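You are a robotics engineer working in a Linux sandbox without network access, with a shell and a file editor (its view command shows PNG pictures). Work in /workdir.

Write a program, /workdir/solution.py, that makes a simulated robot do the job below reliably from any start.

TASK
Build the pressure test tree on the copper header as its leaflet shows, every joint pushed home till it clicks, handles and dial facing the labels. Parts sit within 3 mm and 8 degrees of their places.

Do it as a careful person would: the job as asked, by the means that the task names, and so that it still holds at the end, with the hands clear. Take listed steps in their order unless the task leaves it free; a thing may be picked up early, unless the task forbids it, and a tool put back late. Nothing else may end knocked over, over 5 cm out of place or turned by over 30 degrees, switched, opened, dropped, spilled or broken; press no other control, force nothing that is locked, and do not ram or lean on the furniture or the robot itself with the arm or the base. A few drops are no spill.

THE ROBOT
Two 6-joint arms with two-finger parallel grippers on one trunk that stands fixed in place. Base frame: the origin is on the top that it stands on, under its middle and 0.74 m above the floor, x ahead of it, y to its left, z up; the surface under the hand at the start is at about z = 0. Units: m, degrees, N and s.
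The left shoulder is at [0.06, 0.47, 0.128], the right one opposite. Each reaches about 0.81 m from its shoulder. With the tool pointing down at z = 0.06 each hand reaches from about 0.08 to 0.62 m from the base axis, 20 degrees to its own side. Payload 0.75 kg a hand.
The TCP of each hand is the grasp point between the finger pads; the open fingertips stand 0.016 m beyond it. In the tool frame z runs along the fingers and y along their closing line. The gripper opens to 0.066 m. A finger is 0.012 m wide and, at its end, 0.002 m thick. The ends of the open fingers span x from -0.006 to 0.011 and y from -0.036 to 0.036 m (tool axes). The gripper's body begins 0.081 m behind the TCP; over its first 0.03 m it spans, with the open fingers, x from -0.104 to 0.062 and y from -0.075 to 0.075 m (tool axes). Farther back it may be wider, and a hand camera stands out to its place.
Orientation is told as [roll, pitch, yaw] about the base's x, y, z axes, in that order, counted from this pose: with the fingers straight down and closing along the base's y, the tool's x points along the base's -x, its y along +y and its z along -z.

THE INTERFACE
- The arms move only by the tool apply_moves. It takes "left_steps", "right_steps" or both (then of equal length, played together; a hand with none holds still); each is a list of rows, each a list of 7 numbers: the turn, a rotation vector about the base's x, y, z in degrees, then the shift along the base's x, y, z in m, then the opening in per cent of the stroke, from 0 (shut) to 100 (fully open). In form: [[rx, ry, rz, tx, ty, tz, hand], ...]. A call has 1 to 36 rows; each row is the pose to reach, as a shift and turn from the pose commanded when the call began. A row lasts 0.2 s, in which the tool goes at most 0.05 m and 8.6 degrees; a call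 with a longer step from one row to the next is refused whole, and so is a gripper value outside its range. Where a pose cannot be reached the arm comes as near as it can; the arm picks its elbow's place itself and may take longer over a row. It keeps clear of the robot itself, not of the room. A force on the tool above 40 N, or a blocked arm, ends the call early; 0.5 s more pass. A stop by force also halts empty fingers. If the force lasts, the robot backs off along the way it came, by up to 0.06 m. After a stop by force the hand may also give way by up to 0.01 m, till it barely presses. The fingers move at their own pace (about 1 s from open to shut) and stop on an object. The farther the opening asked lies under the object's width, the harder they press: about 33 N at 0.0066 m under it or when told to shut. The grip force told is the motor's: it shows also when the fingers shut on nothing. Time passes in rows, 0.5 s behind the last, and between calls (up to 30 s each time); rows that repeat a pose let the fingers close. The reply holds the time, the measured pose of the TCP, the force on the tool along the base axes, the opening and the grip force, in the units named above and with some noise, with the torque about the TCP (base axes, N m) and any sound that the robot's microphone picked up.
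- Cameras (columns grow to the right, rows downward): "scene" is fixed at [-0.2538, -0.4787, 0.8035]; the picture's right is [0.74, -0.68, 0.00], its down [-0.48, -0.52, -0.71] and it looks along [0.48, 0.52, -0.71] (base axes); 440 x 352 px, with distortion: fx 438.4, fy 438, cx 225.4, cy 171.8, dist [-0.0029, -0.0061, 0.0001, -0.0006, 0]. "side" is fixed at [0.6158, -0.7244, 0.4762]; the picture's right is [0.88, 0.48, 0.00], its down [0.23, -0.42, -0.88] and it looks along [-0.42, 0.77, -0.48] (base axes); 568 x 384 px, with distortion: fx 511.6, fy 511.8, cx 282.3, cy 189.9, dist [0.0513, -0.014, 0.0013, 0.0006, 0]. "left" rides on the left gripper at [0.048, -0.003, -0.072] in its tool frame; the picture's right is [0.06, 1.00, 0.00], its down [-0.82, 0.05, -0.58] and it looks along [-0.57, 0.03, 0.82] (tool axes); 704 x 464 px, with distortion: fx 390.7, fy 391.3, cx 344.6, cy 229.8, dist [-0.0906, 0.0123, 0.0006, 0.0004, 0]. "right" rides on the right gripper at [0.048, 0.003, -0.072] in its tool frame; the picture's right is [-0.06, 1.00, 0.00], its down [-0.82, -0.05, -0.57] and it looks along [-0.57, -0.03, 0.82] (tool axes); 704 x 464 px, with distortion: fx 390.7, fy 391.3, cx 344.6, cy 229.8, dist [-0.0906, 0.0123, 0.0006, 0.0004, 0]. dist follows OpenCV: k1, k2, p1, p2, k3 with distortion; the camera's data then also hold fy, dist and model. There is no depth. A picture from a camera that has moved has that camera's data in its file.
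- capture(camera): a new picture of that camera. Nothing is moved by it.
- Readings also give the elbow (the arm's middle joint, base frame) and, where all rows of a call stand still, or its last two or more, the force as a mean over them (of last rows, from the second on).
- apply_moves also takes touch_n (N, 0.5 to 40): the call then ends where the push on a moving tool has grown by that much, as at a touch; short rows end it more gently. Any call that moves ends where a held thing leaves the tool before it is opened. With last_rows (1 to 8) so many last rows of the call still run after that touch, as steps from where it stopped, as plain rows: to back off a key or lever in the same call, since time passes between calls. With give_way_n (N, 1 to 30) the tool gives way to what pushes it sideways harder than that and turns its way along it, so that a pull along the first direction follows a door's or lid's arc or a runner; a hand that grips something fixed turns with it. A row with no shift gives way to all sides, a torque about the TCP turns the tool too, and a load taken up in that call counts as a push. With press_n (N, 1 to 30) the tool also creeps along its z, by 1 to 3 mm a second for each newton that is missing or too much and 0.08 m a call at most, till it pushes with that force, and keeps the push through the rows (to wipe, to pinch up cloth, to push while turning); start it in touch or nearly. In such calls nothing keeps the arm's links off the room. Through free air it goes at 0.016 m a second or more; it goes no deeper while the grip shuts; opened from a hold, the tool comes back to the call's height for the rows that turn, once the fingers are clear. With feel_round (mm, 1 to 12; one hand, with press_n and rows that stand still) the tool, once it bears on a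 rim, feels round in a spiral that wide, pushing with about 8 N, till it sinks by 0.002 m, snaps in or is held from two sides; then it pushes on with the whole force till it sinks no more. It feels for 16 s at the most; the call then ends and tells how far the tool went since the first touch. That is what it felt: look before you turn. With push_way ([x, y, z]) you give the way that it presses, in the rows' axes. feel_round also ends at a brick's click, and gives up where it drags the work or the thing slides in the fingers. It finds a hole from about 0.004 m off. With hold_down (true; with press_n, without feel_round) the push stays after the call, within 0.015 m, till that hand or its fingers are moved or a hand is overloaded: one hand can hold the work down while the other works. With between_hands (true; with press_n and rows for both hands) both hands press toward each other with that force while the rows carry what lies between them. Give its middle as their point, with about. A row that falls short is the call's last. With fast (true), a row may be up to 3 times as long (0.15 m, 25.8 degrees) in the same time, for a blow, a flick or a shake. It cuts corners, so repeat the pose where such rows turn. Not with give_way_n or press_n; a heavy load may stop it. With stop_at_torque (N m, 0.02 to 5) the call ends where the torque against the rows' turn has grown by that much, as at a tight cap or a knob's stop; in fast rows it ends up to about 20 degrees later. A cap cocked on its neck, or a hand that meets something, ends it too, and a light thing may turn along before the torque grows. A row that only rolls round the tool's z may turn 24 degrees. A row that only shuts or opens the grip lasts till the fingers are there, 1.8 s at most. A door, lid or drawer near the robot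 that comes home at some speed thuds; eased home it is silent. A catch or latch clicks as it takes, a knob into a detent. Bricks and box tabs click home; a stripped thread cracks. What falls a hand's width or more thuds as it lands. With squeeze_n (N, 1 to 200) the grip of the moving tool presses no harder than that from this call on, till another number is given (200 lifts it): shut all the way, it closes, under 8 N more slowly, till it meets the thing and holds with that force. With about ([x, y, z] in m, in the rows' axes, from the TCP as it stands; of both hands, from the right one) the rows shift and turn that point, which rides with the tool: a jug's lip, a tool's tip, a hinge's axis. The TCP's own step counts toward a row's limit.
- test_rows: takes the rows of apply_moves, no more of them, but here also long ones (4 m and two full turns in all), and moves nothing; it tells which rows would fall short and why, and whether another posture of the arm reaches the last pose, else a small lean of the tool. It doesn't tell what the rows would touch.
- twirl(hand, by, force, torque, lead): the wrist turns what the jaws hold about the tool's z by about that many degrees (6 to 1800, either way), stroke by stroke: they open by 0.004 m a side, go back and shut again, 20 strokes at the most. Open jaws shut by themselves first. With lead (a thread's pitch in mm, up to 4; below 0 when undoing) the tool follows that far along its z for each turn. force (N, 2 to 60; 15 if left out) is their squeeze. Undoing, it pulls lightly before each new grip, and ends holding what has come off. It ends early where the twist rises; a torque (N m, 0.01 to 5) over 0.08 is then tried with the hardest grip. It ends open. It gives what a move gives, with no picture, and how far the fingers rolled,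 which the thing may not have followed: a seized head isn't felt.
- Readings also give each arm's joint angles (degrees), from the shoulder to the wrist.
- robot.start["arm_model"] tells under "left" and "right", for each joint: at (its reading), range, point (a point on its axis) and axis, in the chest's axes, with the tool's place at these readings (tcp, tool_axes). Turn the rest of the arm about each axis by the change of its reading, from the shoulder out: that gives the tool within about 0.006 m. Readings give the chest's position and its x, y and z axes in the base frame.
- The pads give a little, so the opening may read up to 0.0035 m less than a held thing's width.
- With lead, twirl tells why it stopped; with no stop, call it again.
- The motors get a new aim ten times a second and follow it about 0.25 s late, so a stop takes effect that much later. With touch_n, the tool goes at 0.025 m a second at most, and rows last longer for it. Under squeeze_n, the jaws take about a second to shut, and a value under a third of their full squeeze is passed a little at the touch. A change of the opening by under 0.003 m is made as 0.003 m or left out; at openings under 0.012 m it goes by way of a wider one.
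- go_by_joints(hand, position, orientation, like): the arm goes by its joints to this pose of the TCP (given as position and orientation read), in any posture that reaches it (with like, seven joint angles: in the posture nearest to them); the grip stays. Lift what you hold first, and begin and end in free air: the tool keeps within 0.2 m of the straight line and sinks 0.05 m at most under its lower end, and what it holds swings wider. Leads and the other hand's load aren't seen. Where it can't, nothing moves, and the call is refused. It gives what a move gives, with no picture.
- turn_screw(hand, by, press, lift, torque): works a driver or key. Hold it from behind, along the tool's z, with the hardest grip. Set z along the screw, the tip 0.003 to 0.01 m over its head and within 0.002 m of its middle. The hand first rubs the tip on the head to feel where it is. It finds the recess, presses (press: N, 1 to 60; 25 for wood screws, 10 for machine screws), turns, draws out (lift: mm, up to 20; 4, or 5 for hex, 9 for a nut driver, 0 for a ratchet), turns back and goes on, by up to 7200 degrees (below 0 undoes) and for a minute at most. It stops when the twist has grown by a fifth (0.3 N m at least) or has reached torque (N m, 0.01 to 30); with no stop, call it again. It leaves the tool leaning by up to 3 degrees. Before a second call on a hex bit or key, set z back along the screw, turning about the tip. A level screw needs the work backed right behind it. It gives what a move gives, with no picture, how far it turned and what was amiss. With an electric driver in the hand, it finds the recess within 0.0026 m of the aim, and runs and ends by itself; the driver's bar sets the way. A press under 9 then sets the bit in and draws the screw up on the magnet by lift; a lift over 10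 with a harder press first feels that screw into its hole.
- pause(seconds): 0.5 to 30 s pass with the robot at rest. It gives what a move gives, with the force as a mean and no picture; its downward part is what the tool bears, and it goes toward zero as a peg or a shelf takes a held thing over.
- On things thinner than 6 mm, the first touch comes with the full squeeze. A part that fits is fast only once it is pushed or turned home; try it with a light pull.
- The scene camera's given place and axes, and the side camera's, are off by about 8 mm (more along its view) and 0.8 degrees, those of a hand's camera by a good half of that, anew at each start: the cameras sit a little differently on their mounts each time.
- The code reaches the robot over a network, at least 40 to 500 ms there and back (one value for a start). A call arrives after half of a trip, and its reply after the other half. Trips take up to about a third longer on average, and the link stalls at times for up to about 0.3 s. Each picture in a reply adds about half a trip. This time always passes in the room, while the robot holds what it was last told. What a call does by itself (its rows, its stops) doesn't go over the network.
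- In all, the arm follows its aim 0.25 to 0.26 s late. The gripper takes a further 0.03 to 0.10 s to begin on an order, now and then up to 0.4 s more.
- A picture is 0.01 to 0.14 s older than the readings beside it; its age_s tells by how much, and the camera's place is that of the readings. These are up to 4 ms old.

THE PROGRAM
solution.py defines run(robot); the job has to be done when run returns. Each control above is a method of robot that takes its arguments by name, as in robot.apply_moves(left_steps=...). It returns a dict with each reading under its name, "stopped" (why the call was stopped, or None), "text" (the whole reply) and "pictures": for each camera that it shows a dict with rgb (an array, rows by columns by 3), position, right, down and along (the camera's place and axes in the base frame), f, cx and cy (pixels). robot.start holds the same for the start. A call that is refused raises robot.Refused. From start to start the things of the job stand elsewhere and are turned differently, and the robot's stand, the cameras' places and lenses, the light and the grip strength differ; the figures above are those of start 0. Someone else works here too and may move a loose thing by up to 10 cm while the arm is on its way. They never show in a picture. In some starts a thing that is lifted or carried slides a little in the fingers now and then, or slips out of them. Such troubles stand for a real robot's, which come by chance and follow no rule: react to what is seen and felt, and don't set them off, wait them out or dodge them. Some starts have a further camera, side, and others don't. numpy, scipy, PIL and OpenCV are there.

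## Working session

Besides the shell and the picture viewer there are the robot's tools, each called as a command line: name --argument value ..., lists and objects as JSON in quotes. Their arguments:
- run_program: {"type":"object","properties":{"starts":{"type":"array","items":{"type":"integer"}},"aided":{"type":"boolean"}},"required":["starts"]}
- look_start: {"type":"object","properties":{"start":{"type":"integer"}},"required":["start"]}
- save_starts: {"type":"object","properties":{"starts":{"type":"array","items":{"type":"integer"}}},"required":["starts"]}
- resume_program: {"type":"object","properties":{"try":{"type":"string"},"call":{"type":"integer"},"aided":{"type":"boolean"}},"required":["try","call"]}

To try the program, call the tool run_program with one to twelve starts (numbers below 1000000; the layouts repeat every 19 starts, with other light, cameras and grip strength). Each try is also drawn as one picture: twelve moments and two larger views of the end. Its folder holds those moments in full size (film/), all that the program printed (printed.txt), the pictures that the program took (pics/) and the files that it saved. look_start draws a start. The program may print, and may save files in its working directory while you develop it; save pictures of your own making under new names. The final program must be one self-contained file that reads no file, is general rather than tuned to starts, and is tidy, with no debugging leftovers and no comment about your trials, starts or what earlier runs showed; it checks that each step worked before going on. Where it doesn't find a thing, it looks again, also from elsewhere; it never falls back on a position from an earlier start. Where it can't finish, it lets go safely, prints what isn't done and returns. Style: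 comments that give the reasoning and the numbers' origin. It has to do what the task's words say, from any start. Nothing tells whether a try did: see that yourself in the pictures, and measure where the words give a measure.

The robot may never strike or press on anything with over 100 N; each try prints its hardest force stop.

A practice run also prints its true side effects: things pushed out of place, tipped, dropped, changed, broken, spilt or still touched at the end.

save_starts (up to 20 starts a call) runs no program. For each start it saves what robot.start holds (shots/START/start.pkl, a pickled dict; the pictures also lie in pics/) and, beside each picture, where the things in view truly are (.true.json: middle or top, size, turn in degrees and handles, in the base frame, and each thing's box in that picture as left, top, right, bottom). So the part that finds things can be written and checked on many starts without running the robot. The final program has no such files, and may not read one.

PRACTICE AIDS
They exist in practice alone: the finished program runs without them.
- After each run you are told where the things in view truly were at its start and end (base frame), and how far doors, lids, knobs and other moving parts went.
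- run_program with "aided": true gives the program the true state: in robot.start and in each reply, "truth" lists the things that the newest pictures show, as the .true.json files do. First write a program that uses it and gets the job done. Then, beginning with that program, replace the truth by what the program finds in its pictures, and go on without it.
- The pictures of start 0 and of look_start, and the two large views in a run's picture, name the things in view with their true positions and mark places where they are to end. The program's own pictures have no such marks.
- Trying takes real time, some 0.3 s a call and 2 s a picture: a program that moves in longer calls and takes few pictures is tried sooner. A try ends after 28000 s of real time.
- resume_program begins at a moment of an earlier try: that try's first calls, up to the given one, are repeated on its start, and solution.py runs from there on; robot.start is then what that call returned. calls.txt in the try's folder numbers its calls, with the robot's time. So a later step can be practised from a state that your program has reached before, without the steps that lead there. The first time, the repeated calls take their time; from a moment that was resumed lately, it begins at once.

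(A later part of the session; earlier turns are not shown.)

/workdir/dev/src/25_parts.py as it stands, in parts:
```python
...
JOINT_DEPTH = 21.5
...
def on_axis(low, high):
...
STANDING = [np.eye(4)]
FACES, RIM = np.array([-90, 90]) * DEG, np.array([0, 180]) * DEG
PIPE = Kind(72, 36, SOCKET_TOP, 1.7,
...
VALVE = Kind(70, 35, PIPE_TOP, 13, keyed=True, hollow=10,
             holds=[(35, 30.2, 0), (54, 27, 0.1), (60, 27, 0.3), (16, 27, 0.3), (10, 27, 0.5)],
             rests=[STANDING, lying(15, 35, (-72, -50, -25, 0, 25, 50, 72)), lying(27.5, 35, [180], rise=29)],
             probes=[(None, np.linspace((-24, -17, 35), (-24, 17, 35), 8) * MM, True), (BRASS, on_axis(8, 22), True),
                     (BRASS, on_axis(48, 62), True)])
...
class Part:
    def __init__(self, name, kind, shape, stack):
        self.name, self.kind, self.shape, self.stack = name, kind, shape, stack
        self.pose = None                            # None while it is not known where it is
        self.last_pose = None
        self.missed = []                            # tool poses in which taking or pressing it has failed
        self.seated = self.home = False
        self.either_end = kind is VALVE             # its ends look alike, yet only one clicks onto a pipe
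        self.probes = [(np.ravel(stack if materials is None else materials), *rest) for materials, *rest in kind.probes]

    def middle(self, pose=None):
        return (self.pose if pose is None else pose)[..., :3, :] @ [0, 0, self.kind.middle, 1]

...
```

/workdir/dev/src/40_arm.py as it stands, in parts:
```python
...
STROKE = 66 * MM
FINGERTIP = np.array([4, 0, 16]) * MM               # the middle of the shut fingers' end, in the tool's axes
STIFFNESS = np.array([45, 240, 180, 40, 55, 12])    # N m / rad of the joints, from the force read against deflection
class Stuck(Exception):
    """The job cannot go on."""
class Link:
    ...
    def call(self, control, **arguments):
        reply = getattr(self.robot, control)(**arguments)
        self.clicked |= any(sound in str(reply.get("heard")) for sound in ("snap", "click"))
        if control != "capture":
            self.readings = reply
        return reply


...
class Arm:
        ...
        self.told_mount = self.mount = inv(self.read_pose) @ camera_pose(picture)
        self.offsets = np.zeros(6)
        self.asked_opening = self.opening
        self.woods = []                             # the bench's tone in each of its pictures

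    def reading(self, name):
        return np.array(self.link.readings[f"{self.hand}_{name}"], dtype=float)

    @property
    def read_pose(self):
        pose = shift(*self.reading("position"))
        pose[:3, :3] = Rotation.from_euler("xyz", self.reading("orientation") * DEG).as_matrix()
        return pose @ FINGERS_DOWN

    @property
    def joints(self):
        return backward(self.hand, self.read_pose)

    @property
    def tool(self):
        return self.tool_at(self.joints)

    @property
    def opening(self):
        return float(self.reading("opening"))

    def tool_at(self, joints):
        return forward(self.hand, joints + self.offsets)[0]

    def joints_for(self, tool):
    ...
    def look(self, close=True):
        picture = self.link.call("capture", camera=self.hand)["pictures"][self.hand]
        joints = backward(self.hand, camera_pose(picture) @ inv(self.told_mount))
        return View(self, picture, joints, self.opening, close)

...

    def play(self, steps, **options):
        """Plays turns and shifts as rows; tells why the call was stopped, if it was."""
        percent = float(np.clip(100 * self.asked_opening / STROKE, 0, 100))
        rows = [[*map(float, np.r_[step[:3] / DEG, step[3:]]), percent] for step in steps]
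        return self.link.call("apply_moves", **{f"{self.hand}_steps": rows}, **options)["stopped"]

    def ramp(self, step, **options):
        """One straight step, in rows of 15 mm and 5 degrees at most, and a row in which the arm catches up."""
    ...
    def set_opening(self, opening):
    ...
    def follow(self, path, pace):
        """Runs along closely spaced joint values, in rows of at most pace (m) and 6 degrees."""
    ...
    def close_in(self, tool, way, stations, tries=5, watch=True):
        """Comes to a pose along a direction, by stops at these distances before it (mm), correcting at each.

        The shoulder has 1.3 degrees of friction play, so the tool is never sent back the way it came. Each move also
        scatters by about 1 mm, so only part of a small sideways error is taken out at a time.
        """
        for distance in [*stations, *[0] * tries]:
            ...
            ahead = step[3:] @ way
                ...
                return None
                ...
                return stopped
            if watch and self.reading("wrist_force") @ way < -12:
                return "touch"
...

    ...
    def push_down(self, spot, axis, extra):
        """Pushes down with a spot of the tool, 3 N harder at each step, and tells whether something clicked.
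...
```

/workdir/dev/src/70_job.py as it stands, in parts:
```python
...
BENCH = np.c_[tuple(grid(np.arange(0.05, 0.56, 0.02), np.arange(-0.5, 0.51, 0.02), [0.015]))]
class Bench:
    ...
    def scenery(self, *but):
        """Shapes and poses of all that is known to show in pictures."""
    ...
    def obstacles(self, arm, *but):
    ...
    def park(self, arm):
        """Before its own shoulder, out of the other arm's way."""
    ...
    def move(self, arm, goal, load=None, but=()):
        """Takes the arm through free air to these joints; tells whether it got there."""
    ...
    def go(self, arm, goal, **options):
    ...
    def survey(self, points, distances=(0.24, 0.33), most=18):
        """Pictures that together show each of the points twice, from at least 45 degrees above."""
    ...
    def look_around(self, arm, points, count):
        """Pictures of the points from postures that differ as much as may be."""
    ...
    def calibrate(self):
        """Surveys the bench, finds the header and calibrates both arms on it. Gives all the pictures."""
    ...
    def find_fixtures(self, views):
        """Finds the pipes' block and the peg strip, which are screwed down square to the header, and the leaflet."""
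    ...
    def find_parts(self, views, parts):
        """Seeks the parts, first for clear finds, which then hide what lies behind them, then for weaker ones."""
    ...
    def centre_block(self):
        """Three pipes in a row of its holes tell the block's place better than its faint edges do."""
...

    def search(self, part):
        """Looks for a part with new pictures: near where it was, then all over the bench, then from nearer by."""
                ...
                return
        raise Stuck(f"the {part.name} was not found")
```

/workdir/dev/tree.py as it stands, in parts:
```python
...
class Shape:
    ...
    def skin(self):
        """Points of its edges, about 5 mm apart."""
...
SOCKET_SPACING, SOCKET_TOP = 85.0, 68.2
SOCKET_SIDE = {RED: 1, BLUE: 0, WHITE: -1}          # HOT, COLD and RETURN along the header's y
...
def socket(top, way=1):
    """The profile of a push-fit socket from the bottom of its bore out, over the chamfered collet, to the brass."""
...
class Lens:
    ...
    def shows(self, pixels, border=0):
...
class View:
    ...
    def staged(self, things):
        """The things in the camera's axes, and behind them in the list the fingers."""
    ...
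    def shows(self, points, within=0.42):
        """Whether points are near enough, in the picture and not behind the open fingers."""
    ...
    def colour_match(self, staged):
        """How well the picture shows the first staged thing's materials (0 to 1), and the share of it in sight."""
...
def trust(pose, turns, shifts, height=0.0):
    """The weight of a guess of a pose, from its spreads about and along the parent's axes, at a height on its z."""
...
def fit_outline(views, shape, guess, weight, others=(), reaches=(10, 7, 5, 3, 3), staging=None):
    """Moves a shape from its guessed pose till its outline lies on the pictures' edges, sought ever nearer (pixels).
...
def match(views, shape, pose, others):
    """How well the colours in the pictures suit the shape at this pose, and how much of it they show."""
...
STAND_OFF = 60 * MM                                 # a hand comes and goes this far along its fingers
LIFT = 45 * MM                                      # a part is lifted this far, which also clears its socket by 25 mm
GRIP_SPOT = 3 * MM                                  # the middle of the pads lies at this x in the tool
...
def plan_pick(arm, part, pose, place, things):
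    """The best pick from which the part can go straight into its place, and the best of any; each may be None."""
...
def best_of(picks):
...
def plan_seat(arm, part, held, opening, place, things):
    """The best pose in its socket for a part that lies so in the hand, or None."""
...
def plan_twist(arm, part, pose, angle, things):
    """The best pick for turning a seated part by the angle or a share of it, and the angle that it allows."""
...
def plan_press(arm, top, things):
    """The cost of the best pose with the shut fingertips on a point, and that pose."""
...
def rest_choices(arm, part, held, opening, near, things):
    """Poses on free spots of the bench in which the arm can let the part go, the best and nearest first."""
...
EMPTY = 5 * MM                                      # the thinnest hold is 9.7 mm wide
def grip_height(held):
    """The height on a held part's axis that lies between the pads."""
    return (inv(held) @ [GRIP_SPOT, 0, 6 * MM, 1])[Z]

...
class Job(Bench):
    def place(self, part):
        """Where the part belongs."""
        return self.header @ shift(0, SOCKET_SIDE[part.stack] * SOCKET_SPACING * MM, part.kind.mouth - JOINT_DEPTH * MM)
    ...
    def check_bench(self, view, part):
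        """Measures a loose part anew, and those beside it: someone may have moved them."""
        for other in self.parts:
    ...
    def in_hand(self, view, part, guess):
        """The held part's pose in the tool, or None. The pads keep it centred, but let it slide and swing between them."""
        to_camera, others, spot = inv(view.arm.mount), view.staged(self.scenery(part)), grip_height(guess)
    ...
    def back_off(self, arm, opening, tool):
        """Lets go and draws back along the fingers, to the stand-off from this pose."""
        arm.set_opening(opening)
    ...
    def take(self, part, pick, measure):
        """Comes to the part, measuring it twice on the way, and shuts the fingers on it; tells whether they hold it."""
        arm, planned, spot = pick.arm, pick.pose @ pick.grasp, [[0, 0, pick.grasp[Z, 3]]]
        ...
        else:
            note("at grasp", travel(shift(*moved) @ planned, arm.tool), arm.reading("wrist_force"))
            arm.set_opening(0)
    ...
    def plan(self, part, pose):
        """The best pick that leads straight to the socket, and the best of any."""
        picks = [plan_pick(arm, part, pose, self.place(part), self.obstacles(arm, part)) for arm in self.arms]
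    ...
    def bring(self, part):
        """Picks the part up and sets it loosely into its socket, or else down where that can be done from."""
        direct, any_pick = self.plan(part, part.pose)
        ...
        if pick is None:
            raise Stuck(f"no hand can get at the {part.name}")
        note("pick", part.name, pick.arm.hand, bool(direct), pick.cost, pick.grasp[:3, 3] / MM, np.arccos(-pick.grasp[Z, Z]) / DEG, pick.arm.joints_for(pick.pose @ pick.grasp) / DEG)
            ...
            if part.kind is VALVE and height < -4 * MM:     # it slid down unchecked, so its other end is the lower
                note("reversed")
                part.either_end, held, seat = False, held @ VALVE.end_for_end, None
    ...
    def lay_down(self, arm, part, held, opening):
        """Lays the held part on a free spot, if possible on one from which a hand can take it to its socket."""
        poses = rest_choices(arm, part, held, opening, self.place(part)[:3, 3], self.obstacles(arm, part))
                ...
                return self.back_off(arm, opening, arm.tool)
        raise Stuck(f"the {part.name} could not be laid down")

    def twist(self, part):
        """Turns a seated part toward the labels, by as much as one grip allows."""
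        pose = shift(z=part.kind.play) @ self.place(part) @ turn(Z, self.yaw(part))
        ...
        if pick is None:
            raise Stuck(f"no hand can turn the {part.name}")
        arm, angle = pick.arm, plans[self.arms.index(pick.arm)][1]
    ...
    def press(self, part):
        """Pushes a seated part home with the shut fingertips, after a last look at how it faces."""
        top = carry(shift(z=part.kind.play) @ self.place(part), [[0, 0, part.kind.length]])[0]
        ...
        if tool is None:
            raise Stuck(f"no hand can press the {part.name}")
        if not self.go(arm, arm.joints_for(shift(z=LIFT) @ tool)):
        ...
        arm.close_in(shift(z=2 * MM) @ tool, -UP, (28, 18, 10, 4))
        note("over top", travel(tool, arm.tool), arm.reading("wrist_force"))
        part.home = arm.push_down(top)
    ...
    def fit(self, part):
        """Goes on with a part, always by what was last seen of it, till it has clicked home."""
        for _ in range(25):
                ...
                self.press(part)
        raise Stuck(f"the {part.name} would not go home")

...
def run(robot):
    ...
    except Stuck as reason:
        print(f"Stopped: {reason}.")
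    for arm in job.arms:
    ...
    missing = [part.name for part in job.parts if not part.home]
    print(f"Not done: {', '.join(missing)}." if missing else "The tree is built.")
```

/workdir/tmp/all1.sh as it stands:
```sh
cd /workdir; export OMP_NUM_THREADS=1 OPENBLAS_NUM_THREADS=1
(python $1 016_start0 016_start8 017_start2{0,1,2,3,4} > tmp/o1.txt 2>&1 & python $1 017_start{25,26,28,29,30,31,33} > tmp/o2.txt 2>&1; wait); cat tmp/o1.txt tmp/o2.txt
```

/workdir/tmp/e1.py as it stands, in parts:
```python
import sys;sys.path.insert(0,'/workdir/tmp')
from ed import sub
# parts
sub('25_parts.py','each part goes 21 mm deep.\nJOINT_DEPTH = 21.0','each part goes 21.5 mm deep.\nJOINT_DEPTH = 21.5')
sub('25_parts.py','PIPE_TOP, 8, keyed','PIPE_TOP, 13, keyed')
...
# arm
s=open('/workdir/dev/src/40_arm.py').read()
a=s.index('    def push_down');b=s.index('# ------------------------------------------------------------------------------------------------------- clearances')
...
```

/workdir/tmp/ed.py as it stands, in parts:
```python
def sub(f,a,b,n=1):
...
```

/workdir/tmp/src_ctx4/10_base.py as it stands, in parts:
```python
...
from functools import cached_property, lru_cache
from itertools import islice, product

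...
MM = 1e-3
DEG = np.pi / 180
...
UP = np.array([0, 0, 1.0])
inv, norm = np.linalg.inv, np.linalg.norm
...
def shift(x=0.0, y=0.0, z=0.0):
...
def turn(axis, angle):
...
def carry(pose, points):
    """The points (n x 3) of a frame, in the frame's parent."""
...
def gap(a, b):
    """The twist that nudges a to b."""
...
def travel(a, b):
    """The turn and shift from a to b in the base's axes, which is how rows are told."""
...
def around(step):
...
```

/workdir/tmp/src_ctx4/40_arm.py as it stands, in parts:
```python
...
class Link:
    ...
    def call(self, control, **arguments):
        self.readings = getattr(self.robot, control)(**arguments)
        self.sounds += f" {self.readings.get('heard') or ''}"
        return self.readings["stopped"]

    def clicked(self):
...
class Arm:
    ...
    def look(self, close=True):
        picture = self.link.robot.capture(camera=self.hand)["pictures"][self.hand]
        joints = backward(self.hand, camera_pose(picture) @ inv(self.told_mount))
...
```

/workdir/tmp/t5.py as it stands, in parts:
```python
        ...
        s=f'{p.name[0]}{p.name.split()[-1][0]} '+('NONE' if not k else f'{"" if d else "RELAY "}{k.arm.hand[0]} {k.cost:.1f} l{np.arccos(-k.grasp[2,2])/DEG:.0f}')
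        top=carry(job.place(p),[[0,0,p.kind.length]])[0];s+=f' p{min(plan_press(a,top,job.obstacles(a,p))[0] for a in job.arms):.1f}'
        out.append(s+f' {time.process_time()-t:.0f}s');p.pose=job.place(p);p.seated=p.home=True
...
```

```bash
cd /workdir; cat > tmp/e2.py <<'E'
import sys;sys.path.insert(0,'/workdir/tmp')
from ed import sub
sub('40_arm.py','''        reply = getattr(self.robot, control)(**arguments)
        self.clicked |= any(sound in str(reply.get("heard")) for sound in ("snap", "click"))
        if control != "capture":
            self.readings = reply
        return reply
''','''        self.readings = getattr(self.robot, control)(**arguments)
        self.clicked |= any(sound in str(self.readings.get("heard")) for sound in ("snap", "click"))
        return self.readings["stopped"]
''')
sub('40_arm.py','self.link.call("capture", camera=self.hand)["pictures"]','self.link.robot.capture(camera=self.hand)["pictures"]')
sub('40_arm.py','**options)["stopped"]','**options)')
sub('40_arm.py','''    def tool_at(self''','''    @property
    def holding(self):
        return self.asked_opening == 0 and self.opening > EMPTY

    @property
    def load(self):
        """The upward force on the tool."""
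        return self.reading("wrist_force")[Z]

    def tool_at(self''')
sub('40_arm.py','FINGERTIP = ','EMPTY = 5 * MM                                      # the thinnest hold on any part is 9.7 mm wide\nFINGERTIP = ')
s=open('/workdir/dev/src/70_job.py').read()
s=s[:s.index('    def search(self, part):')].rstrip()+'\n\n\n'
open('/workdir/dev/src/70_job.py','w').write(s)
E
python tmp/e2.py; cat > dev/src/80_work.py <<'E'
# ---------------------------------------------------------------------------------------------------------- the job

FACING = 3 * DEG                                    # well inside the 8 allowed; a part cannot be turned after its click
RIM = JOINT_DEPTH * MM                              # how high over its place a part is as it meets its socket
ENTERED = RIM - 4.5 * MM                            # any lower, it is past the socket's chamfer
# The right end of a valve meets its pipe's seal 13 mm over its place and clicks from 6 mm; the other end just slides on.
SLID_ON = 4 * MM


def grip_height(held):
    """The height on a held part's axis that lies between the pads."""
    return (inv(held) @ [GRIP_SPOT, 0, 6 * MM, 1])[Z]


def note(*words):
    pass


class Job(Bench):
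    def place(self, part):
        """Where the part belongs."""
        return self.header @ shift(0, SOCKET_SIDE[part.stack] * SOCKET_SPACING * MM, part.kind.mouth - RIM)

    def yaw(self, part):
        turned = inv(self.header) @ part.pose
        return np.arctan2(turned[Y, X], turned[X, X])

    def height(self, part):
        return (part.pose - self.place(part))[Z, 3]

    def in_socket(self, part):
        return (part.pose is not None and norm((part.pose - self.place(part))[:2, 3]) < 6 * MM
                and abs(self.height(part)) < ENTERED and part.pose[Z, Z] > np.cos(10 * DEG))

    # ---- measuring

    def sight(self, views, part, guess, turns, shifts):
        """How well close pictures show the part about where it is guessed, and its pose there, or None."""
        others = self.scenery(part)
        pose, _, found, length = fit_outline(views, part.shape, guess, trust(guess, turns, shifts, part.kind.middle),
                                             others, (10, 8, 6, 4, 3, 3))
        score = found * np.sqrt(match(views, part.shape, pose, others)[0]) * (length > 25)
        note("  sight", part.name, travel(guess, pose), found, length, score)
        return score, pose if score > 0.3 else None

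    def check_bench(self, view, part):
        """Measures a loose part anew, and those beside it: someone may have moved them."""
        for other in self.parts:
            if (other is not part and other.pose is not None and not other.seated and view.shows(other.middle())
                    and norm(other.middle() - part.middle()) < 0.1
                    and match([view], other.shape, other.pose, self.scenery(other))[1] > 0.6):
                _, pose = self.sight([view], other, other.pose, 2 * DEG, 2 * MM)
                other.pose = other.pose if pose is None else pose
        part.lose()
        _, part.pose = self.sight([view], part, part.last_pose, 3 * DEG, np.array([4, 4, 2]) * MM)

    def check_socket(self, view, part):
        """Measures a part that should stand in its socket. Its height was felt, and shows poorly from above."""
        part.lose()
        _, part.pose = self.sight([view], part, part.last_pose, np.array([2, 2, 12]) * DEG, np.array([2, 2, 0.7]) * MM)
        part.seated = self.in_socket(part)
        if part.pose is not None:
            note("  socket", (part.pose - self.place(part))[:3, 3] / MM, self.yaw(part) / DEG, np.arccos(part.pose[Z, Z]) / DEG)

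    def in_hand(self, view, part, guess):
        """The held part's pose in the tool, or None. The pads keep it centred, but let it slide and swing between them."""
        to_camera, others, spot = inv(view.arm.mount), view.staged(self.scenery(part)), grip_height(guess)

        def staging(pose):
            return [(part.shape, to_camera @ pose), *others]

        def fit(start):
            weight = trust(start, np.array([4, 7, 4]) * DEG, np.array([4, 0.7, 4]) * MM, spot)
            weight[2, :] = weight[:, 2] = 0
            weight[2, 2] = (10 * DEG) ** -2
            pose, _, found, length = fit_outline([view], part.shape, start, weight, (), (12, 9, 6, 4, 3, 3), staging)
            return found * np.sqrt(view.colour_match(staging(pose))[0]) * (length > 25), pose

        score, pose = fit(guess)
        if score < 0.5:
            pivot = shift(*carry(guess, [[0, 0, spot]])[0])
            starts = [pivot @ turn(Y, swing * DEG) @ inv(pivot) @ guess @ shift(z=slide * MM)
                      for swing in (-40, -20, 0, 20, 40) for slide in (-12, 0, 12)]
            score, pose = max([(score, pose), *map(fit, starts)], key=lambda result: result[0])
        note("  in hand", travel(guess, pose), score)
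        return pose if score > 0.28 else None

    def find_in_socket(self, part):
        """Looks at the part's socket from several sides, which shows the height of what is in it."""
        place, views = self.place(part), []
        for arm in sorted(self.arms, key=lambda arm: norm((arm.tool - place)[:3, 3])):
            if len(views) < 3:
                views += self.look_around(arm, carry(place, on_axis(15, part.kind.length / MM)), 4)
        guesses = [shift(z=height) @ place @ turn(Z, yaw) for yaw in (around(30) if part.kind.keyed else [0])
                   for height in np.arange(0, part.kind.play, 6 * MM)]
        if views:
            guesses.sort(key=lambda guess: -match(views, part.shape, guess, self.scenery(part))[0])
            _, part.pose = max((self.sight(views, part, guess, np.array([3, 3, 15]) * DEG, np.array([2, 2, 5]) * MM)
                                for guess in guesses[:5]), key=lambda result: result[0])
        part.seated = self.in_socket(part)
        if part.seated and part.kind is VALVE and self.height(part) < SLID_ON:
            part.pose, part.seated, part.either_end = part.pose @ VALVE.end_for_end, False, False

    def search(self, part):
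        """Looks for a part with new pictures: where it last was, then all over the bench, then from nearer by."""
        last, rounds = part.last_pose, [(BENCH, (0.24, 0.36), 18), (BENCH, (0.18, 0.26), 30)]
        if last is not None:
            rounds.insert(0, (BENCH[norm((BENCH - part.middle(last))[:, :2], axis=1) < 0.17], (0.24, 0.33), 6))
        for points, distances, most in rounds:
            if last is not None and norm((last - self.place(part))[:2, 3]) < 30 * MM and last[Z, 3] > 30 * MM:
                self.find_in_socket(part)
            if part.pose is None:
                self.find_parts(self.survey(points, distances, most), [part])
                if part.pose is not None and part.kind is VALVE and last is not None and part.pose[:3, Z] @ last[:3, Z] < 0:
                    part.pose = part.pose @ VALVE.end_for_end
            if part.pose is not None:
                return
        raise Stuck(f"the {part.name} was not found")

    # ---- handling

    def back_off(self, arm, opening, tool):
        """Lets go and draws back along the fingers, to the stand-off from this pose."""
        arm.set_opening(opening)
        arm.close_in(tool @ shift(z=-STAND_OFF), -tool[:3, Z], (40,), tries=1, watch=False)

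    def lift(self, arm, height):
        """Straight up, with a correction every 12 mm, as a socket binds a part that is drawn askew."""
        arm.close_in(shift(z=height) @ arm.tool, UP, np.arange(height / MM - 10, 5, -12), tries=1, watch=False)

    def take(self, part, pick, measure):
        """Comes to the part, measuring it twice on the way, and shuts the fingers on it; tells whether they hold it."""
        arm, planned, spot = pick.arm, pick.pose @ pick.grasp, [[0, 0, pick.grasp[Z, 3]]]
        arm.set_opening(STROKE)
        if not self.go(arm, arm.joints_for(planned @ shift(z=-STAND_OFF))):
            part.missed.append(planned)
            return False
        for short, stations, tries in ((30 * MM, (14,), 1), (0, (19, 11, 6, 3), 4)):
            measure(arm.look(), part)
            if part.pose is None:
                break
            if not part.kind.keyed:
                part.pose = part.pose @ turn(Z, -gap(pick.pose, part.pose)[Z])
            # The tool keeps the planned turn, for which its clearances were reckoned.
            moved = (carry(part.pose, spot) - carry(pick.pose, spot))[0]
            if norm(moved) > 7 * MM or norm(gap(pick.pose, part.pose)[:3]) > 12 * DEG:
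                break
            arm.set_opening(pick.opening)
            if arm.close_in(shift(*moved) @ planned @ shift(z=-short), planned[:3, Z], stations, tries):
                note("  touched", arm.reading("wrist_force"), travel(shift(*moved) @ planned, arm.tool))
                break
        else:
            note("  at grasp", travel(shift(*moved) @ planned, arm.tool), arm.reading("wrist_force"))
            arm.set_opening(0)
            note("  grip", arm.opening / MM, pick.width / MM)
            if abs(arm.opening + 1.7 * MM - pick.width) < 4 * MM:       # the pads give by about 1.7 mm
                return True
        part.missed.append(planned)
        self.back_off(arm, max(arm.asked_opening, pick.opening), planned)
        return False

    def pick_up(self, part, pick):
        """Takes the part off the bench; gives its pose in the tool, or None."""
        note("pick", part.name, pick.arm.hand, pick.cost, pick.grasp[:3, 3] / MM, np.arccos(-pick.grasp[Z, Z]) / DEG, pick.arm.joints_for(pick.pose @ pick.grasp) / DEG)
        part.pose = pick.pose
        if not self.take(part, pick, self.check_bench):
            return None
        held = inv(pick.arm.tool) @ part.pose
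        self.lift(pick.arm, LIFT)
        return shift(y=-carry(held, [[0, 0, grip_height(held)]])[0, Y]) @ held     # the fingers have centred it

    def plan(self, part, pose):
        """The best pick that leads straight to the socket, and the best of any."""
        picks = [plan_pick(arm, part, pose, self.place(part), self.obstacles(arm, part)) for arm in self.arms]
        return [best_of(column) for column in zip(*picks)]

    def bring(self, part):
        """Picks the part up and sets it loosely into its socket, or else down where that can be done from."""
        direct, any_pick = self.plan(part, part.pose)
        pick = direct or any_pick
        if pick is None:
            raise Stuck(f"no hand can get at the {part.name}")
        arm, held, seat = pick.arm, self.pick_up(part, pick), None
        if held is None:
            return
        for _ in range(10):
            seen = self.in_hand(arm.look(), part, held) if arm.holding else None
            if seen is None:
                break
            moved, held = travel(held, seen), seen
            part.pose = arm.tool @ held
            if seat is None or norm(moved[:3]) > 6 * DEG or norm(moved[3:]) > 6 * MM:
                seat = plan_seat(arm, part, held, pick.opening, self.place(part), self.obstacles(arm, part))
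                if seat is None:
                    break
                if not self.carry_to(arm, part, held, shift(z=LIFT) @ seat):
                    seat = None
                continue
            self.insert(arm, part, held, seat)
            if not arm.holding:
                break
            if part.kind is VALVE and self.height(part) < SLID_ON and not self.link.clicked:
                note("reversed")
                part.either_end, held, seat = False, held @ VALVE.end_for_end, None
            elif self.height(part) < ENTERED:
                part.pose = shift(z=0 if part.kind is not VALVE else self.height(part) - part.kind.play) @ seat
                self.back_off(arm, pick.opening, arm.tool)
                arm.set_opening(STROKE)
                return self.check_socket(arm.look(), part)
            self.lift(arm, LIFT + part.kind.play - self.height(part))
        self.lay_down(arm, part, held, pick.opening)

    def carry_to(self, arm, part, held, pose):
        return self.move(arm, arm.joints_for(pose @ inv(held)), carry(held, part.shape.skin[::3]), [part])

    def insert(self, arm, part, held, seat):
        """Lowers the held part into its socket, 3.5 mm at a time, till it bears, which is well short of the click."""
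        home, felt = shift(z=-part.kind.play) @ seat @ inv(held), False
        arm.close_in(shift(z=RIM + 2 * MM) @ home, -UP, (16, 10, 6, 3))
        bearing = 4.5 + np.clip(arm.load, 0, 3)                     # the joints' friction reads as up to 3 N
        log = [travel(home, arm.tool)[3:] / MM, arm.load]
        for _ in range(14):
            part.pose = arm.tool @ held
            height = self.height(part)
            if height < 3 * MM or not arm.holding or self.link.clicked:
                break
            if arm.load < bearing:
                arm.close_in(shift(z=height - 3.5 * MM) @ home, -UP, (), tries=1)
            elif ENTERED < height < RIM + 8 * MM and not felt:      # it stands on the rim
                arm.play(np.zeros((3, 6)), press_n=6, feel_round=5, push_way=[0, 0, -1])
                felt = True
                log.append("felt")
            else:
                break
            log.append("%.1f/%.0f" % (travel(home, arm.tool)[5] / MM, arm.load))
        note("  insert", *log, travel(home, arm.tool), arm.reading("wrist_force"))

    def lay_down(self, arm, part, held, opening):
        """Lays the held part on a free spot, if possible on one from which a hand can take it to its socket."""
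        poses = rest_choices(arm, part, held, opening, self.place(part)[:3, 3], self.obstacles(arm, part))
        good = (pose for pose in poses[:150:5] if self.plan(part, pose)[0])
        for pose in chain(islice(good, 2), poses[:3]) if arm.holding else ():
            if self.carry_to(arm, part, held, shift(z=LIFT) @ pose):
                arm.close_in(pose @ inv(held), -UP, (30, 18, 9, 4))
                note("laid", part.middle(pose) / MM, travel(pose, arm.tool @ held), arm.reading("wrist_force"))
                part.pose = arm.tool @ held
                part.lose()                                         # it may roll
                return self.back_off(arm, opening, arm.tool)
            if not arm.holding:
                break
        if arm.holding:
            raise Stuck(f"the {part.name} could not be laid down")
        part.pose, part.either_end = arm.tool @ held, part.kind is VALVE
        part.lose()
        print(f"The {part.name} slipped out of the fingers.")

    def twist(self, part):
        """Turns a seated part toward the labels, by as much as one grip allows."""
        pose = shift(z=self.height(part)) @ self.place(part) @ turn(Z, self.yaw(part))
        plans = [plan_twist(arm, part, pose, -self.yaw(part), self.obstacles(arm, part)) for arm in self.arms]
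        pick = best_of(pick for pick, _ in plans)
        if pick is None:
            raise Stuck(f"no hand can turn the {part.name}")
        arm, angle = pick.arm, plans[self.arms.index(pick.arm)][1]
        note("twist", part.name, arm.hand, pick.cost, angle / DEG, pick.grasp[:3, 3] / MM, np.arccos(-pick.grasp[Z, Z]) / DEG)
        if not self.take(part, pick, self.check_socket):
            return
        if part.kind is VALVE:                      # round, so the fingers do not square it
            angle -= gap(pick.pose, part.pose)[Z]
        else:
            part.pose = pick.pose
        start, axis = arm.tool, self.place(part)
        arc = axis @ turn(Z, np.linspace(0, angle, 30)) @ inv(axis) @ start
        arm.follow(arm.joints_for(arc), 6 * MM)
        for _ in range(3):
            short = travel(arm.tool, arc[-1])[Z]
            if abs(short) > 0.7 * DEG:
                arm.ramp(travel(arm.tool, axis @ turn(Z, short) @ inv(axis) @ arm.tool))
        note("  twisted", travel(arc[-1], arm.tool), arm.reading("wrist_force"))
        part.pose = part.pose @ turn(Z, angle)
        self.back_off(arm, pick.opening, arm.tool)
        arm.set_opening(STROKE)
        self.check_socket(arm.look(), part)

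    def press(self, part):
        """Pushes a seated part home with the shut fingertips, after a last look at how it faces."""
        end = [[0, 0, part.kind.length]]
        top = carry(shift(z=self.height(part)) @ self.place(part), end)[0]
        plans = [(*plan_press(arm, part, top, self.obstacles(arm, part)), arm) for arm in self.arms]
        cost, tool, arm = min(plans, key=lambda plan: plan[0])
        if tool is None:
            raise Stuck(f"no hand can press the {part.name}")
        note("press", arm.hand, cost, np.arccos(-tool[Z, Z]) / DEG)
        part.missed.append(tool)
        arm.set_opening(STROKE)
        if not self.go(arm, arm.joints_for(shift(z=LIFT) @ tool)):
            return
        self.check_socket(arm.look(), part)
        if not part.seated or part.kind.keyed and abs(self.yaw(part)) > FACING + DEG:
            return
        # A loose part may lean by 5 degrees. The fingers go to where its top is, and then bring that onto the axis.
        tool = shift(*(carry(part.pose, end)[0] - top)) @ tool
        arm.set_opening(0)
        arm.close_in(shift(z=2 * MM - 0.6 * part.kind.hollow) @ tool, -UP, (28, 18, 10, 4))
        note("  over top", travel(tool, arm.tool), arm.reading("wrist_force"))
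        part.home = arm.push_down(FINGERTIP - UP * part.kind.hollow / 2, top, min(10 * part.pushes, 30))
        part.pushes += 1
        self.lift(arm, LIFT + part.kind.play + part.kind.hollow)
        if part.home:
            part.pose = self.place(part) @ turn(Z, self.yaw(part))
        else:
            part.lose()

    def fit(self, part):
        """Goes on with a part, always by what was last seen of it, till it has clicked home."""
        self.link.clicked = False
        for _ in range(30):
            if part.home:
                return
            if part.pose is None:
                self.search(part)
            elif not part.seated:
                self.bring(part)
            elif part.kind.keyed and abs(self.yaw(part)) > FACING and not self.link.clicked:
                self.twist(part)
            else:
                self.press(part)
        raise Stuck(f"the {part.name} would not go home")

    def prepare(self):
        views = self.calibrate()
        self.find_fixtures(views)
        self.find_parts(views, self.parts)
        self.centre_block()

    def let_go(self, arm):
        """Lowers whatever the hand still holds till it touches, lets it go and parks."""
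        if arm.holding:
            arm.ramp(np.r_[0, 0, 0, 0, 0, -arm.tool[Z, 3]], touch_n=8)
            self.back_off(arm, min(arm.opening + 12 * MM, STROKE), arm.tool)
        self.park(arm)


def run(robot):
    job = Job(robot)
    try:
        job.prepare()
        for part in job.parts:
            job.fit(part)
    except (Stuck, robot.Refused) as reason:
        print(f"Stopped: {reason}.")
    for arm in job.arms:
        job.let_go(arm)
    missing = [part.name for part in job.parts if not part.home]
    print(f"Not done: {', '.join(missing)}." if missing else "The tree is built.")
E
cat > tmp/e3.py <<'E'
import sys;sys.path.insert(0,'/workdir/tmp')
from ed import sub
sub('10_base.py','import islice, product','import chain, islice, product')
sub('25_parts.py','FACES, RIM = ','FACES, EDGES = ')
sub('25_parts.py',', RIM)',', EDGES)',2)
sub('25_parts.py',"        self.seated = self.home = False\n","        self.seated = self.home = False\n        self.pushes = 0\n")
sub('25_parts.py',"    def middle(self, pose=None):",'''    def lose(self):
        """Its pose is in doubt till it is seen again."""
        self.last_pose, self.pose, self.seated = self.pose, None, False

    def middle(self, pose=None):''')
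E
python tmp/e3.py; sh dev/build.sh; python -m pyflakes dev/tree.py 2>&1 | head
```

```text
python3.13: No module named pyflakes
```

```bash
cd /workdir; sed -i 's/plan_press(a,top,/plan_press(a,p,top,/' tmp/t5.py; time sh tmp/all1.sh tmp/t5.py
```

```text
016_start0 cpu 21 [ -11. -225.] []
    rp r 0.2 l45 p0.0 1s; bp l 0.2 l45 p0.1 1s; wp r 0.2 l45 p0.0 1s; rv l 1.6 l90 p0.0 4s; bv r 0.5 l75 p0.1 3s; wv r 0.5 l90 p0.0 3s; aa r 0.4 l75 p0.1 0s; gg r 2.5 l90 p0.7 0s; nn r 0.7 l60 p0.1 1s
016_start8 cpu 24 [ -10. -225.] []
    rp r 0.2 l45 p0.0 1s; bp l 0.2 l45 p0.0 1s; wp l 0.2 l45 p0.0 1s; rv l 0.7 l90 p0.0 1s; bv l 0.4 l75 p0.0 2s; wv NONE p0.1 3s; aa l 0.2 l90 p0.0 1s; gg l 2.8 l90 p0.1 1s; nn r 0.7 l105 p0.4 0s
017_start20 cpu 18 [ -11. -224.] []
    rp r 0.2 l45 p0.0 1s; bp l 0.2 l45 p0.0 1s; wp r 0.2 l45 p0.0 1s; rv l 1.3 l90 p0.0 3s; bv l 0.7 l75 p0.0 2s; wv l 1.8 l60 p0.1 1s; aa l 0.6 l90 p0.0 1s; gg r 4.6 l90 p0.1 0s; nn r 0.7 l75 p0.4 1s
017_start21 cpu 22 [  -8. -224.] []
    rp l 0.2 l45 p0.0 1s; bp l 0.2 l45 p0.0 1s; wp l 0.2 l45 p0.0 1s; rv l 0.5 l90 p0.0 1s; bv l 0.3 l75 p0.0 3s; wv l 0.5 l75 p0.0 2s; aa RELAY r 0.2 l90 p0.0 0s; gg l 3.0 l90 p0.0 0s; nn r 1.6 l60 p0.0 1s
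017_start22 cpu 22 [  -8. -225.] []
    rp r 0.2 l45 p0.0 1s; bp l 0.2 l45 p0.0 1s; wp r 0.2 l45 p0.0 1s; rv r 1.1 l105 p0.0 2s; bv l 1.7 l90 p0.0 2s; wv l 0.8 l60 p0.1 2s; aa l 1.0 l90 p0.1 1s; gg r 1.8 l90 p0.1 0s; nn r 0.6 l90 p0.1 1s
017_start23 cpu 16 [  -7. -225.] []
    rp r 0.2 l45 p0.0 1s; bp r 0.2 l45 p0.0 1s; wp r 0.2 l45 p0.0 1s; rv l 0.4 l75 p0.0 3s; bv l 1.7 l45 p0.0 2s; wv r 0.9 l75 p0.0 4s; aa r 0.5 l90 p0.4 1s; gg r 2.1 l90 p0.1 0s; nn r 0.6 l90 p0.0 1s
017_start24 cpu 18 [ -11. -225.] []
    rp r 0.2 l45 p0.0 1s; bp l 0.2 l45 p0.1 1s; wp r 0.2 l45 p0.0 1s; rv l 0.3 l75 p0.0 1s; bv l 2.3 l60 p0.1 3s; wv r 1.9 l90 p0.0 3s; aa r 0.4 l75 p0.1 1s; gg r 2.9 l90 p0.6 0s; nn NONE p0.0 1s
017_start25 cpu 25 [  -8. -224.] []
    rp r 0.2 l45 p0.0 1s; bp l 0.2 l45 p0.0 1s; wp l 0.2 l45 p0.0 1s; rv l 0.3 l75 p0.0 3s; bv l 0.7 l75 p0.0 2s; wv l 3.2 l75 p0.1 2s; aa r 0.6 l90 p0.1 0s; gg r 2.1 l90 p0.1 0s; nn NONE p0.1 1s
017_start26 cpu 26 [  -9. -225.] []
    rp r 0.2 l45 p0.0 1s; bp l 0.2 l45 p0.0 1s; wp l 0.2 l45 p0.0 1s; rv l 0.5 l75 p0.0 4s; bv l 1.3 l60 p0.0 3s; wv l 1.3 l75 p0.1 2s; aa r 0.6 l90 p0.0 1s; gg r 2.2 l90 p0.1 0s; nn l 0.7 l90 p0.4 1s
017_start28 cpu 22 [  -9. -225.] []
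    rp r 0.1 l60 p0.0 1s; bp l 0.2 l45 p0.0 1s; wp r 0.2 l45 p0.0 1s; rv r 0.8 l75 p0.0 2s; bv l 1.4 l60 p0.0 3s; wv l 2.2 l75 p0.1 2s; aa l 1.3 l105 p0.0 2s; gg r 2.1 l90 p0.1 0s; nn r 2.2 l75 p0.4 0s
017_start29 cpu 17 [ -11. -226.] []
    rp r 0.2 l45 p0.0 1s; bp l 0.2 l45 p0.1 1s; wp r 0.2 l45 p0.0 1s; rv l 0.7 l90 p0.0 1s; bv l 3.3 l90 p0.1 3s; wv l 2.1 l75 p0.0 2s; aa l 0.6 l75 p0.1 1s; gg NONE p0.6 0s; nn r 1.4 l60 p0.0 1s
017_start30 cpu 18 [  -9. -225.] []
    rp r 0.2 l45 p0.0 1s; bp l 0.2 l45 p0.0 1s; wp l 0.2 l45 p0.0 1s; rv l 2.2 l75 p0.0 2s; bv l 1.9 l75 p0.0 2s; wv r 2.8 l75 p0.1 4s; aa r 0.6 l90 p0.0 0s; gg l 2.8 l90 p0.1 0s; nn r 0.6 l90 p0.1 0s
017_start31 cpu 18 [  -9. -224.] []
    rp r 0.2 l45 p0.0 1s; bp l 0.2 l45 p0.1 1s; wp r 0.2 l45 p0.0 1s; rv l 0.3 l75 p0.0 1s; bv r 0.7 l75 p0.1 4s; wv r 0.5 l75 p0.0 2s; aa l 3.2 l105 p0.1 1s; gg r 2.8 l60 p0.6 0s; nn r 0.4 l90 p0.0 0s
017_start33 cpu 17 [ -10. -226.] []
    rp r 0.2 l45 p0.0 1s; bp r 0.2 l45 p0.0 1s; wp r 0.2 l45 p0.0 1s; rv r 0.4 l75 p0.1 1s; bv r 1.4 l60 p0.0 3s; wv r 0.3 l75 p0.0 4s; aa r 0.3 l90 p0.4 1s; gg r 2.1 l90 p0.1 0s; nn r 0.7 l90 p0.0 1s
real	3m54.208s
user	7m34.152s
sys	0m3.710s
```

run_program --starts '[0,21]' --aided true

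```text
start 0: the program crashed; ended at 148 s after 65 calls; force stops 0; side effects: none; picture: runs/023_start0/film.png
truly, at the start (base frame, m): red riser pipe middle [0.29, -0.192, 0.036], turned -90.0 degrees; red push-fit valve middle [0.185, 0.131, 0.017], turned 128.0 degrees; hammer arrestor middle [0.436, -0.226, 0.013], turned -33.0 degrees; blue riser pipe middle [0.22, -0.192, 0.036], turned -90.0 degrees; blue push-fit valve middle [0.146, 0.156, 0.017], turned 13.0 degrees; test gauge middle [0.09, -0.117, 0.011], turned 146.0 degrees; white riser pipe middle [0.36, -0.192, 0.036], turned -90.0 degrees; white push-fit valve middle [0.124, -0.061, 0.021], turned -158.0 degrees; air fill nipple middle [0.394, -0.055, 0.011], turned 58.0 degrees; pressure test tree leaflet middle [0.566, 0.058, 0.133], turned -88.0 degrees; shower trim plate middle [0.285, -0.48, 0.017], turned -90.0 degrees; shower lever middle [0.43, -0.488, 0.018], turned 180.0 degrees
truly, at the end (base frame, m): red riser pipe middle [0.29, -0.192, 0.036], turned -90.0 degrees; red push-fit valve middle [0.185, 0.131, 0.017], turned 128.0 degrees; hammer arrestor middle [0.436, -0.226, 0.013], turned -33.0 degrees; blue riser pipe middle [0.22, -0.192, 0.036], turned -90.0 degrees; blue push-fit valve middle [0.146, 0.156, 0.017], turned 13.0 degrees; test gauge middle [0.09, -0.117, 0.011], turned 146.0 degrees; white riser pipe middle [0.36, -0.192, 0.036], turned -90.0 degrees; white push-fit valve middle [0.124, -0.061, 0.021], turned -158.0 degrees; air fill nipple middle [0.394, -0.055, 0.011], turned 58.0 degrees; shower trim plate middle [0.285, -0.48, 0.017], turned -90.0 degrees; shower lever middle [0.43, -0.488, 0.018], turned 180.0 degrees; pressure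 test tree leaflet middle [0.566, 0.058, 0.133], turned -88.0 degrees; shower valve leaflet middle [0.589, -0.72, 0.133], turned -90.0 degrees
Traceback (most recent call last):
  File "solution.py", line 3, in run
    def run(robot): devloop(robot)
                    ~~~~~~~^^^^^^^
  File "/workdir/dev/devrun.py", line 69, in devloop
    else: job=Job(Rec(robot));job.prepare()
                              ~~~~~~~~~~~^^
  File "/workdir/dev/tree.py", line 1921, in prepare
    views = self.calibrate()
  File "/workdir/dev/tree.py", line 1547, in calibrate
    raise Stuck("the arms could not be calibrated")
tree.Stuck: the arms could not be calibrated

start 21: the program ran to its end; ended at 528 s after 275 calls; force stops 0; side effects: none; picture: runs/023_start21/film.png
truly, at the start (base frame, m): red riser pipe middle [0.29, 0.008, 0.036], turned -90.0 degrees; red push-fit valve middle [0.399, 0.439, 0.02], turned -164.0 degrees; hammer arrestor middle [0.408, -0.128, 0.013], turned -176.0 degrees; blue riser pipe middle [0.22, 0.008, 0.036], turned -90.0 degrees; blue push-fit valve middle [0.078, 0.21, 0.02], turned 138.0 degrees; test gauge middle [0.168, 0.143, 0.011], turned -49.0 degrees; white riser pipe middle [0.36, 0.008, 0.036], turned -90.0 degrees; white push-fit valve middle [0.106, 0.277, 0.02], turned -169.0 degrees; air fill nipple middle [0.421, 0.088, 0.011], turned -44.0 degrees; pressure test tree leaflet middle [0.589, 0.2, 0.133], turned -90.0 degrees; shower trim plate middle [0.285, -0.28, 0.017], turned -90.0 degrees; shower lever middle [0.43, -0.288, 0.018], turned 180.0 degrees
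truly, at the end (base frame, m): red riser pipe middle [0.3, 0.285, 0.083], turned -28.0 degrees; red push-fit valve middle [0.399, 0.439, 0.02], turned -164.0 degrees; hammer arrestor middle [0.408, -0.128, 0.013], turned -176.0 degrees; blue riser pipe middle [0.3, 0.2, 0.083], turned -60.0 degrees; blue push-fit valve middle [0.078, 0.21, 0.02], turned 138.0 degrees; test gauge middle [0.168, 0.143, 0.011], turned -49.0 degrees; white riser pipe middle [0.223, 0.161, 0.008], turned -6.0 degrees; white push-fit valve middle [0.106, 0.277, 0.02], turned -169.0 degrees; air fill nipple middle [0.421, 0.088, 0.011], turned -44.0 degrees; shower trim plate middle [0.285, -0.28, 0.017], turned -90.0 degrees; shower lever middle [0.43, -0.288, 0.018], turned 180.0 degrees; chrome sleeve middle [0.368, -0.7, 0.025], turned -90.0 degrees; shower valve leaflet middle [0.589, -0.52, 0.133], turned -90.0 degrees; pressure test tree leaflet middle [0.589, 0.2, 0.133], turned -90.0 degrees
ipe: call 143 t=324 cpu=53
press left 0.01 0.00
  sight red pipe [-0.4 0.1 -0.0 0.2 0.3 -0.0] 1.00 30 0.94
  socket [0.4 -0.8 -0.2] -0.13 0.70
  over top [-0.2 -0.0 -0.0 0.1 0.0 2.0] [-0.2 0.7 1.1]
   ! call 156 None heard snap
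pushed True (0 -1 6|0.4 -0.1 1.4) (0 1 15|0.5 0.2 1.2) (3 -2 20|0.5 0.4 0.3)
   truth ([0.3, 0.285, 0.083], -28.0, 0) seated True home True
== bring blue pipe: call 161 t=349 cpu=53
pick blue pipe left 0.15 [0.0 -0.0 58.2] 45.00 [83.0 18.7 111.2 -63.6 34.9 99.8]
  sight blue pipe [-0.4 0.3 0.0 0.5 -0.8 -0.0] 1.00 86 0.97
  sight blue pipe [-0.1 0.1 0.0 0.5 -0.3 0.8] 0.95 85 0.93
  at grasp [0.1 0.0 -0.1 -0.3 -0.6 -0.2] [-1.0 1.6 0.5]
  grip 14.30 15.90
  in hand [0.6 -1.2 -0.6 -2.6 -1.1 -1.2] 0.98
  in hand [-0.0 -0.6 -0.0 -0.3 0.0 0.4] 0.88
  insert [-0.1 -0.1 23.7] 1.10 21.6/3 16.8/2 15.2/2 12.1/2 6.5/2 4.1/4 2.7/8 [-0.0 -0.1 -0.2 0.4 -0.8 2.7] [-1.0 -1.4 8.4]
  sight blue pipe [-0.0 -0.0 -4.3 -0.3 -0.5 -0.2] 0.97 90 0.94
  socket [-0.3 -0.5 1.5] 25.72 0.05
   truth ([0.3, 0.2, 0.085], -60.0, 0) seated True home False
== press blue pipe: call 198 t=396 cpu=55
press left 0.02 0.00
  sight blue pipe [-0.4 -0.0 -0.0 -0.1 0.4 -0.1] 1.00 27 0.95
  socket [-0.4 -0.1 1.4] 25.72 0.43
  over top [0.3 0.1 -0.1 0.0 0.7 1.3] [0.3 -0.7 1.6]
   ! call 211 None heard snap
pushed True (-0 1 6|-0.5 1.3 0.2) (-1 1 12|-0.5 1.2 0.1) (-2 3 18|-0.5 1.1 -0.8)
   truth ([0.3, 0.2, 0.083], -60.0, 0) seated True home True
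== bring white pipe: call 216 t=421 cpu=55
pick white pipe left 0.15 [0.0 -0.0 58.2] 45.00 [47.1 26.3 98.1 59.9 30.9 -83.0]
  sight white pipe [0.1 0.5 0.0 -1.6 -1.1 -0.1] 0.97 81 0.88
  sight white pipe [-0.1 -0.2 -0.0 -0.0 -0.7 0.6] 0.85 84 0.74
  at grasp [-0.2 0.1 -0.2 0.2 0.8 -0.5] [-0.6 1.7 1.4]
  grip 14.30 15.90
  in hand [1.9 -1.0 -1.8 6.9 -3.0 10.0] 0.52
  in hand [-1.2 -1.5 1.1 7.2 1.4 10.7] 0.51
  in hand [-0.1 -0.1 0.1 0.1 0.1 0.1] 0.64
  insert [-0.2 -0.0 23.5] 1.40 21.2/2 17.4/1 13.8/1 10.3/1 7.1/1 3.6/2 0.4/1 [0.2 -0.1 0.2 0.4 0.4 0.4] [0.5 -0.2 0.6]
  sight white pipe [0.0 -0.0 0.0 0.2 -0.1 0.0] 0.02 74 0.00
   truth ([0.223, 0.161, 0.008], -6.0, 90) seated False home False
== search white pipe: call 255 t=469 cpu=58
  sight white pipe [-0.6 0.2 -0.0 1.2 -0.8 -2.9] 0.08 332 0.02
   truth ([0.223, 0.161, 0.008], -6.0, 90) seated False home False
== bring white pipe: call 274 t=522 cpu=59
STUCK no hand can get at the white pipe
== end: call 275 t=528 cpu=60
home [True, True, False, False, False, False, False, False, False]
```

```bash
cd /workdir; cat runs/023_start0/printed.txt | head -20; cat runs/023_start0/calls.txt | cut -c1-150 | tail -40; cat tmp/mont.py; ls runs/023_start21/pics | tail -22
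```

```text
Traceback (most recent call last):
  File "solution.py", line 3, in run
    def run(robot): devloop(robot)
                    ~~~~~~~^^^^^^^
  File "/workdir/dev/devrun.py", line 69, in devloop
    else: job=Job(Rec(robot));job.prepare()
                              ~~~~~~~~~~~^^
  File "/workdir/dev/tree.py", line 1921, in prepare
    views = self.calibrate()
  File "/workdir/dev/tree.py", line 1547, in calibrate
    raise Stuck("the arms could not be calibrated")
tree.Stuck: the arms could not be calibrated
26 49.3 s capture
27 52.1 s apply_moves
28 52.5 s capture
29 55.5 s apply_moves
30 55.8 s capture
31 59.5 s apply_moves
32 59.9 s capture
33 61.7 s apply_moves
34 62.0 s capture
35 65.9 s apply_moves
36 66.2 s capture
37 70.0 s apply_moves
38 70.4 s capture
39 78.7 s apply_moves
40 83.1 s apply_moves
41 83.4 s capture
42 87.5 s apply_moves
43 87.8 s capture
44 96.9 s apply_moves
45 101.7 s apply_moves
46 102.0 s capture
47 106.3 s apply_moves
48 106.7 s capture
49 110.8 s apply_moves
50 111.1 s capture
51 113.2 s apply_moves
52 113.5 s capture
53 117.4 s apply_moves
54 117.7 s capture
55 120.9 s apply_moves
56 121.2 s capture
57 129.5 s apply_moves
58 135.2 s apply_moves
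59 135.5 s capture
60 137.9 s apply_moves
61 138.3 s capture
62 143.1 s apply_moves
63 143.5 s capture
64 147.2 s apply_moves
65 147.5 s capture
import cv2,numpy as np,sys,os
def mont(files,cols,scale=1.0,labels=None):
    ims=[]
    for i,f in enumerate(files):
        im=cv2.imread(f) if isinstance(f,str) else f
        if im is None: continue
        im=cv2.resize(im,None,fx=scale,fy=scale,interpolation=cv2.INTER_CUBIC if scale>1 else cv2.INTER_AREA)
        lab=labels[i] if labels else (f[-30:] if isinstance(f,str) else str(i))
        cv2.putText(im,lab,(3,14),0,0.5,(0,0,0),3);cv2.putText(im,lab,(3,14),0,0.5,(255,255,255),1)
        ims.append(im)
    h=max(i.shape[0] for i in ims);w=max(i.shape[1] for i in ims)
    rows=(len(ims)+cols-1)//cols
    M=np.zeros((rows*h,cols*w,3),np.uint8)
    for k,im in enumerate(ims): M[(k//cols)*h:(k//cols)*h+im.shape[0],(k%cols)*w:(k%cols)*w+im.shape[1]]=im
    return M
if __name__=='__main__':
    cv2.imwrite(sys.argv[1],mont(sys.argv[4:],int(sys.argv[2]),float(sys.argv[3])))
270_left.json
270_left.png
272_left.json
272_left.png
290_left.json
290_left.png
292_left.json
292_left.png
294_left.json
294_left.png
299_left.json
299_left.png
301_left.json
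301_left.png
303_left.json
303_left.png
305_left.json
305_left.png
307_left.json
307_left.png
311_right.json
311_right.png
```

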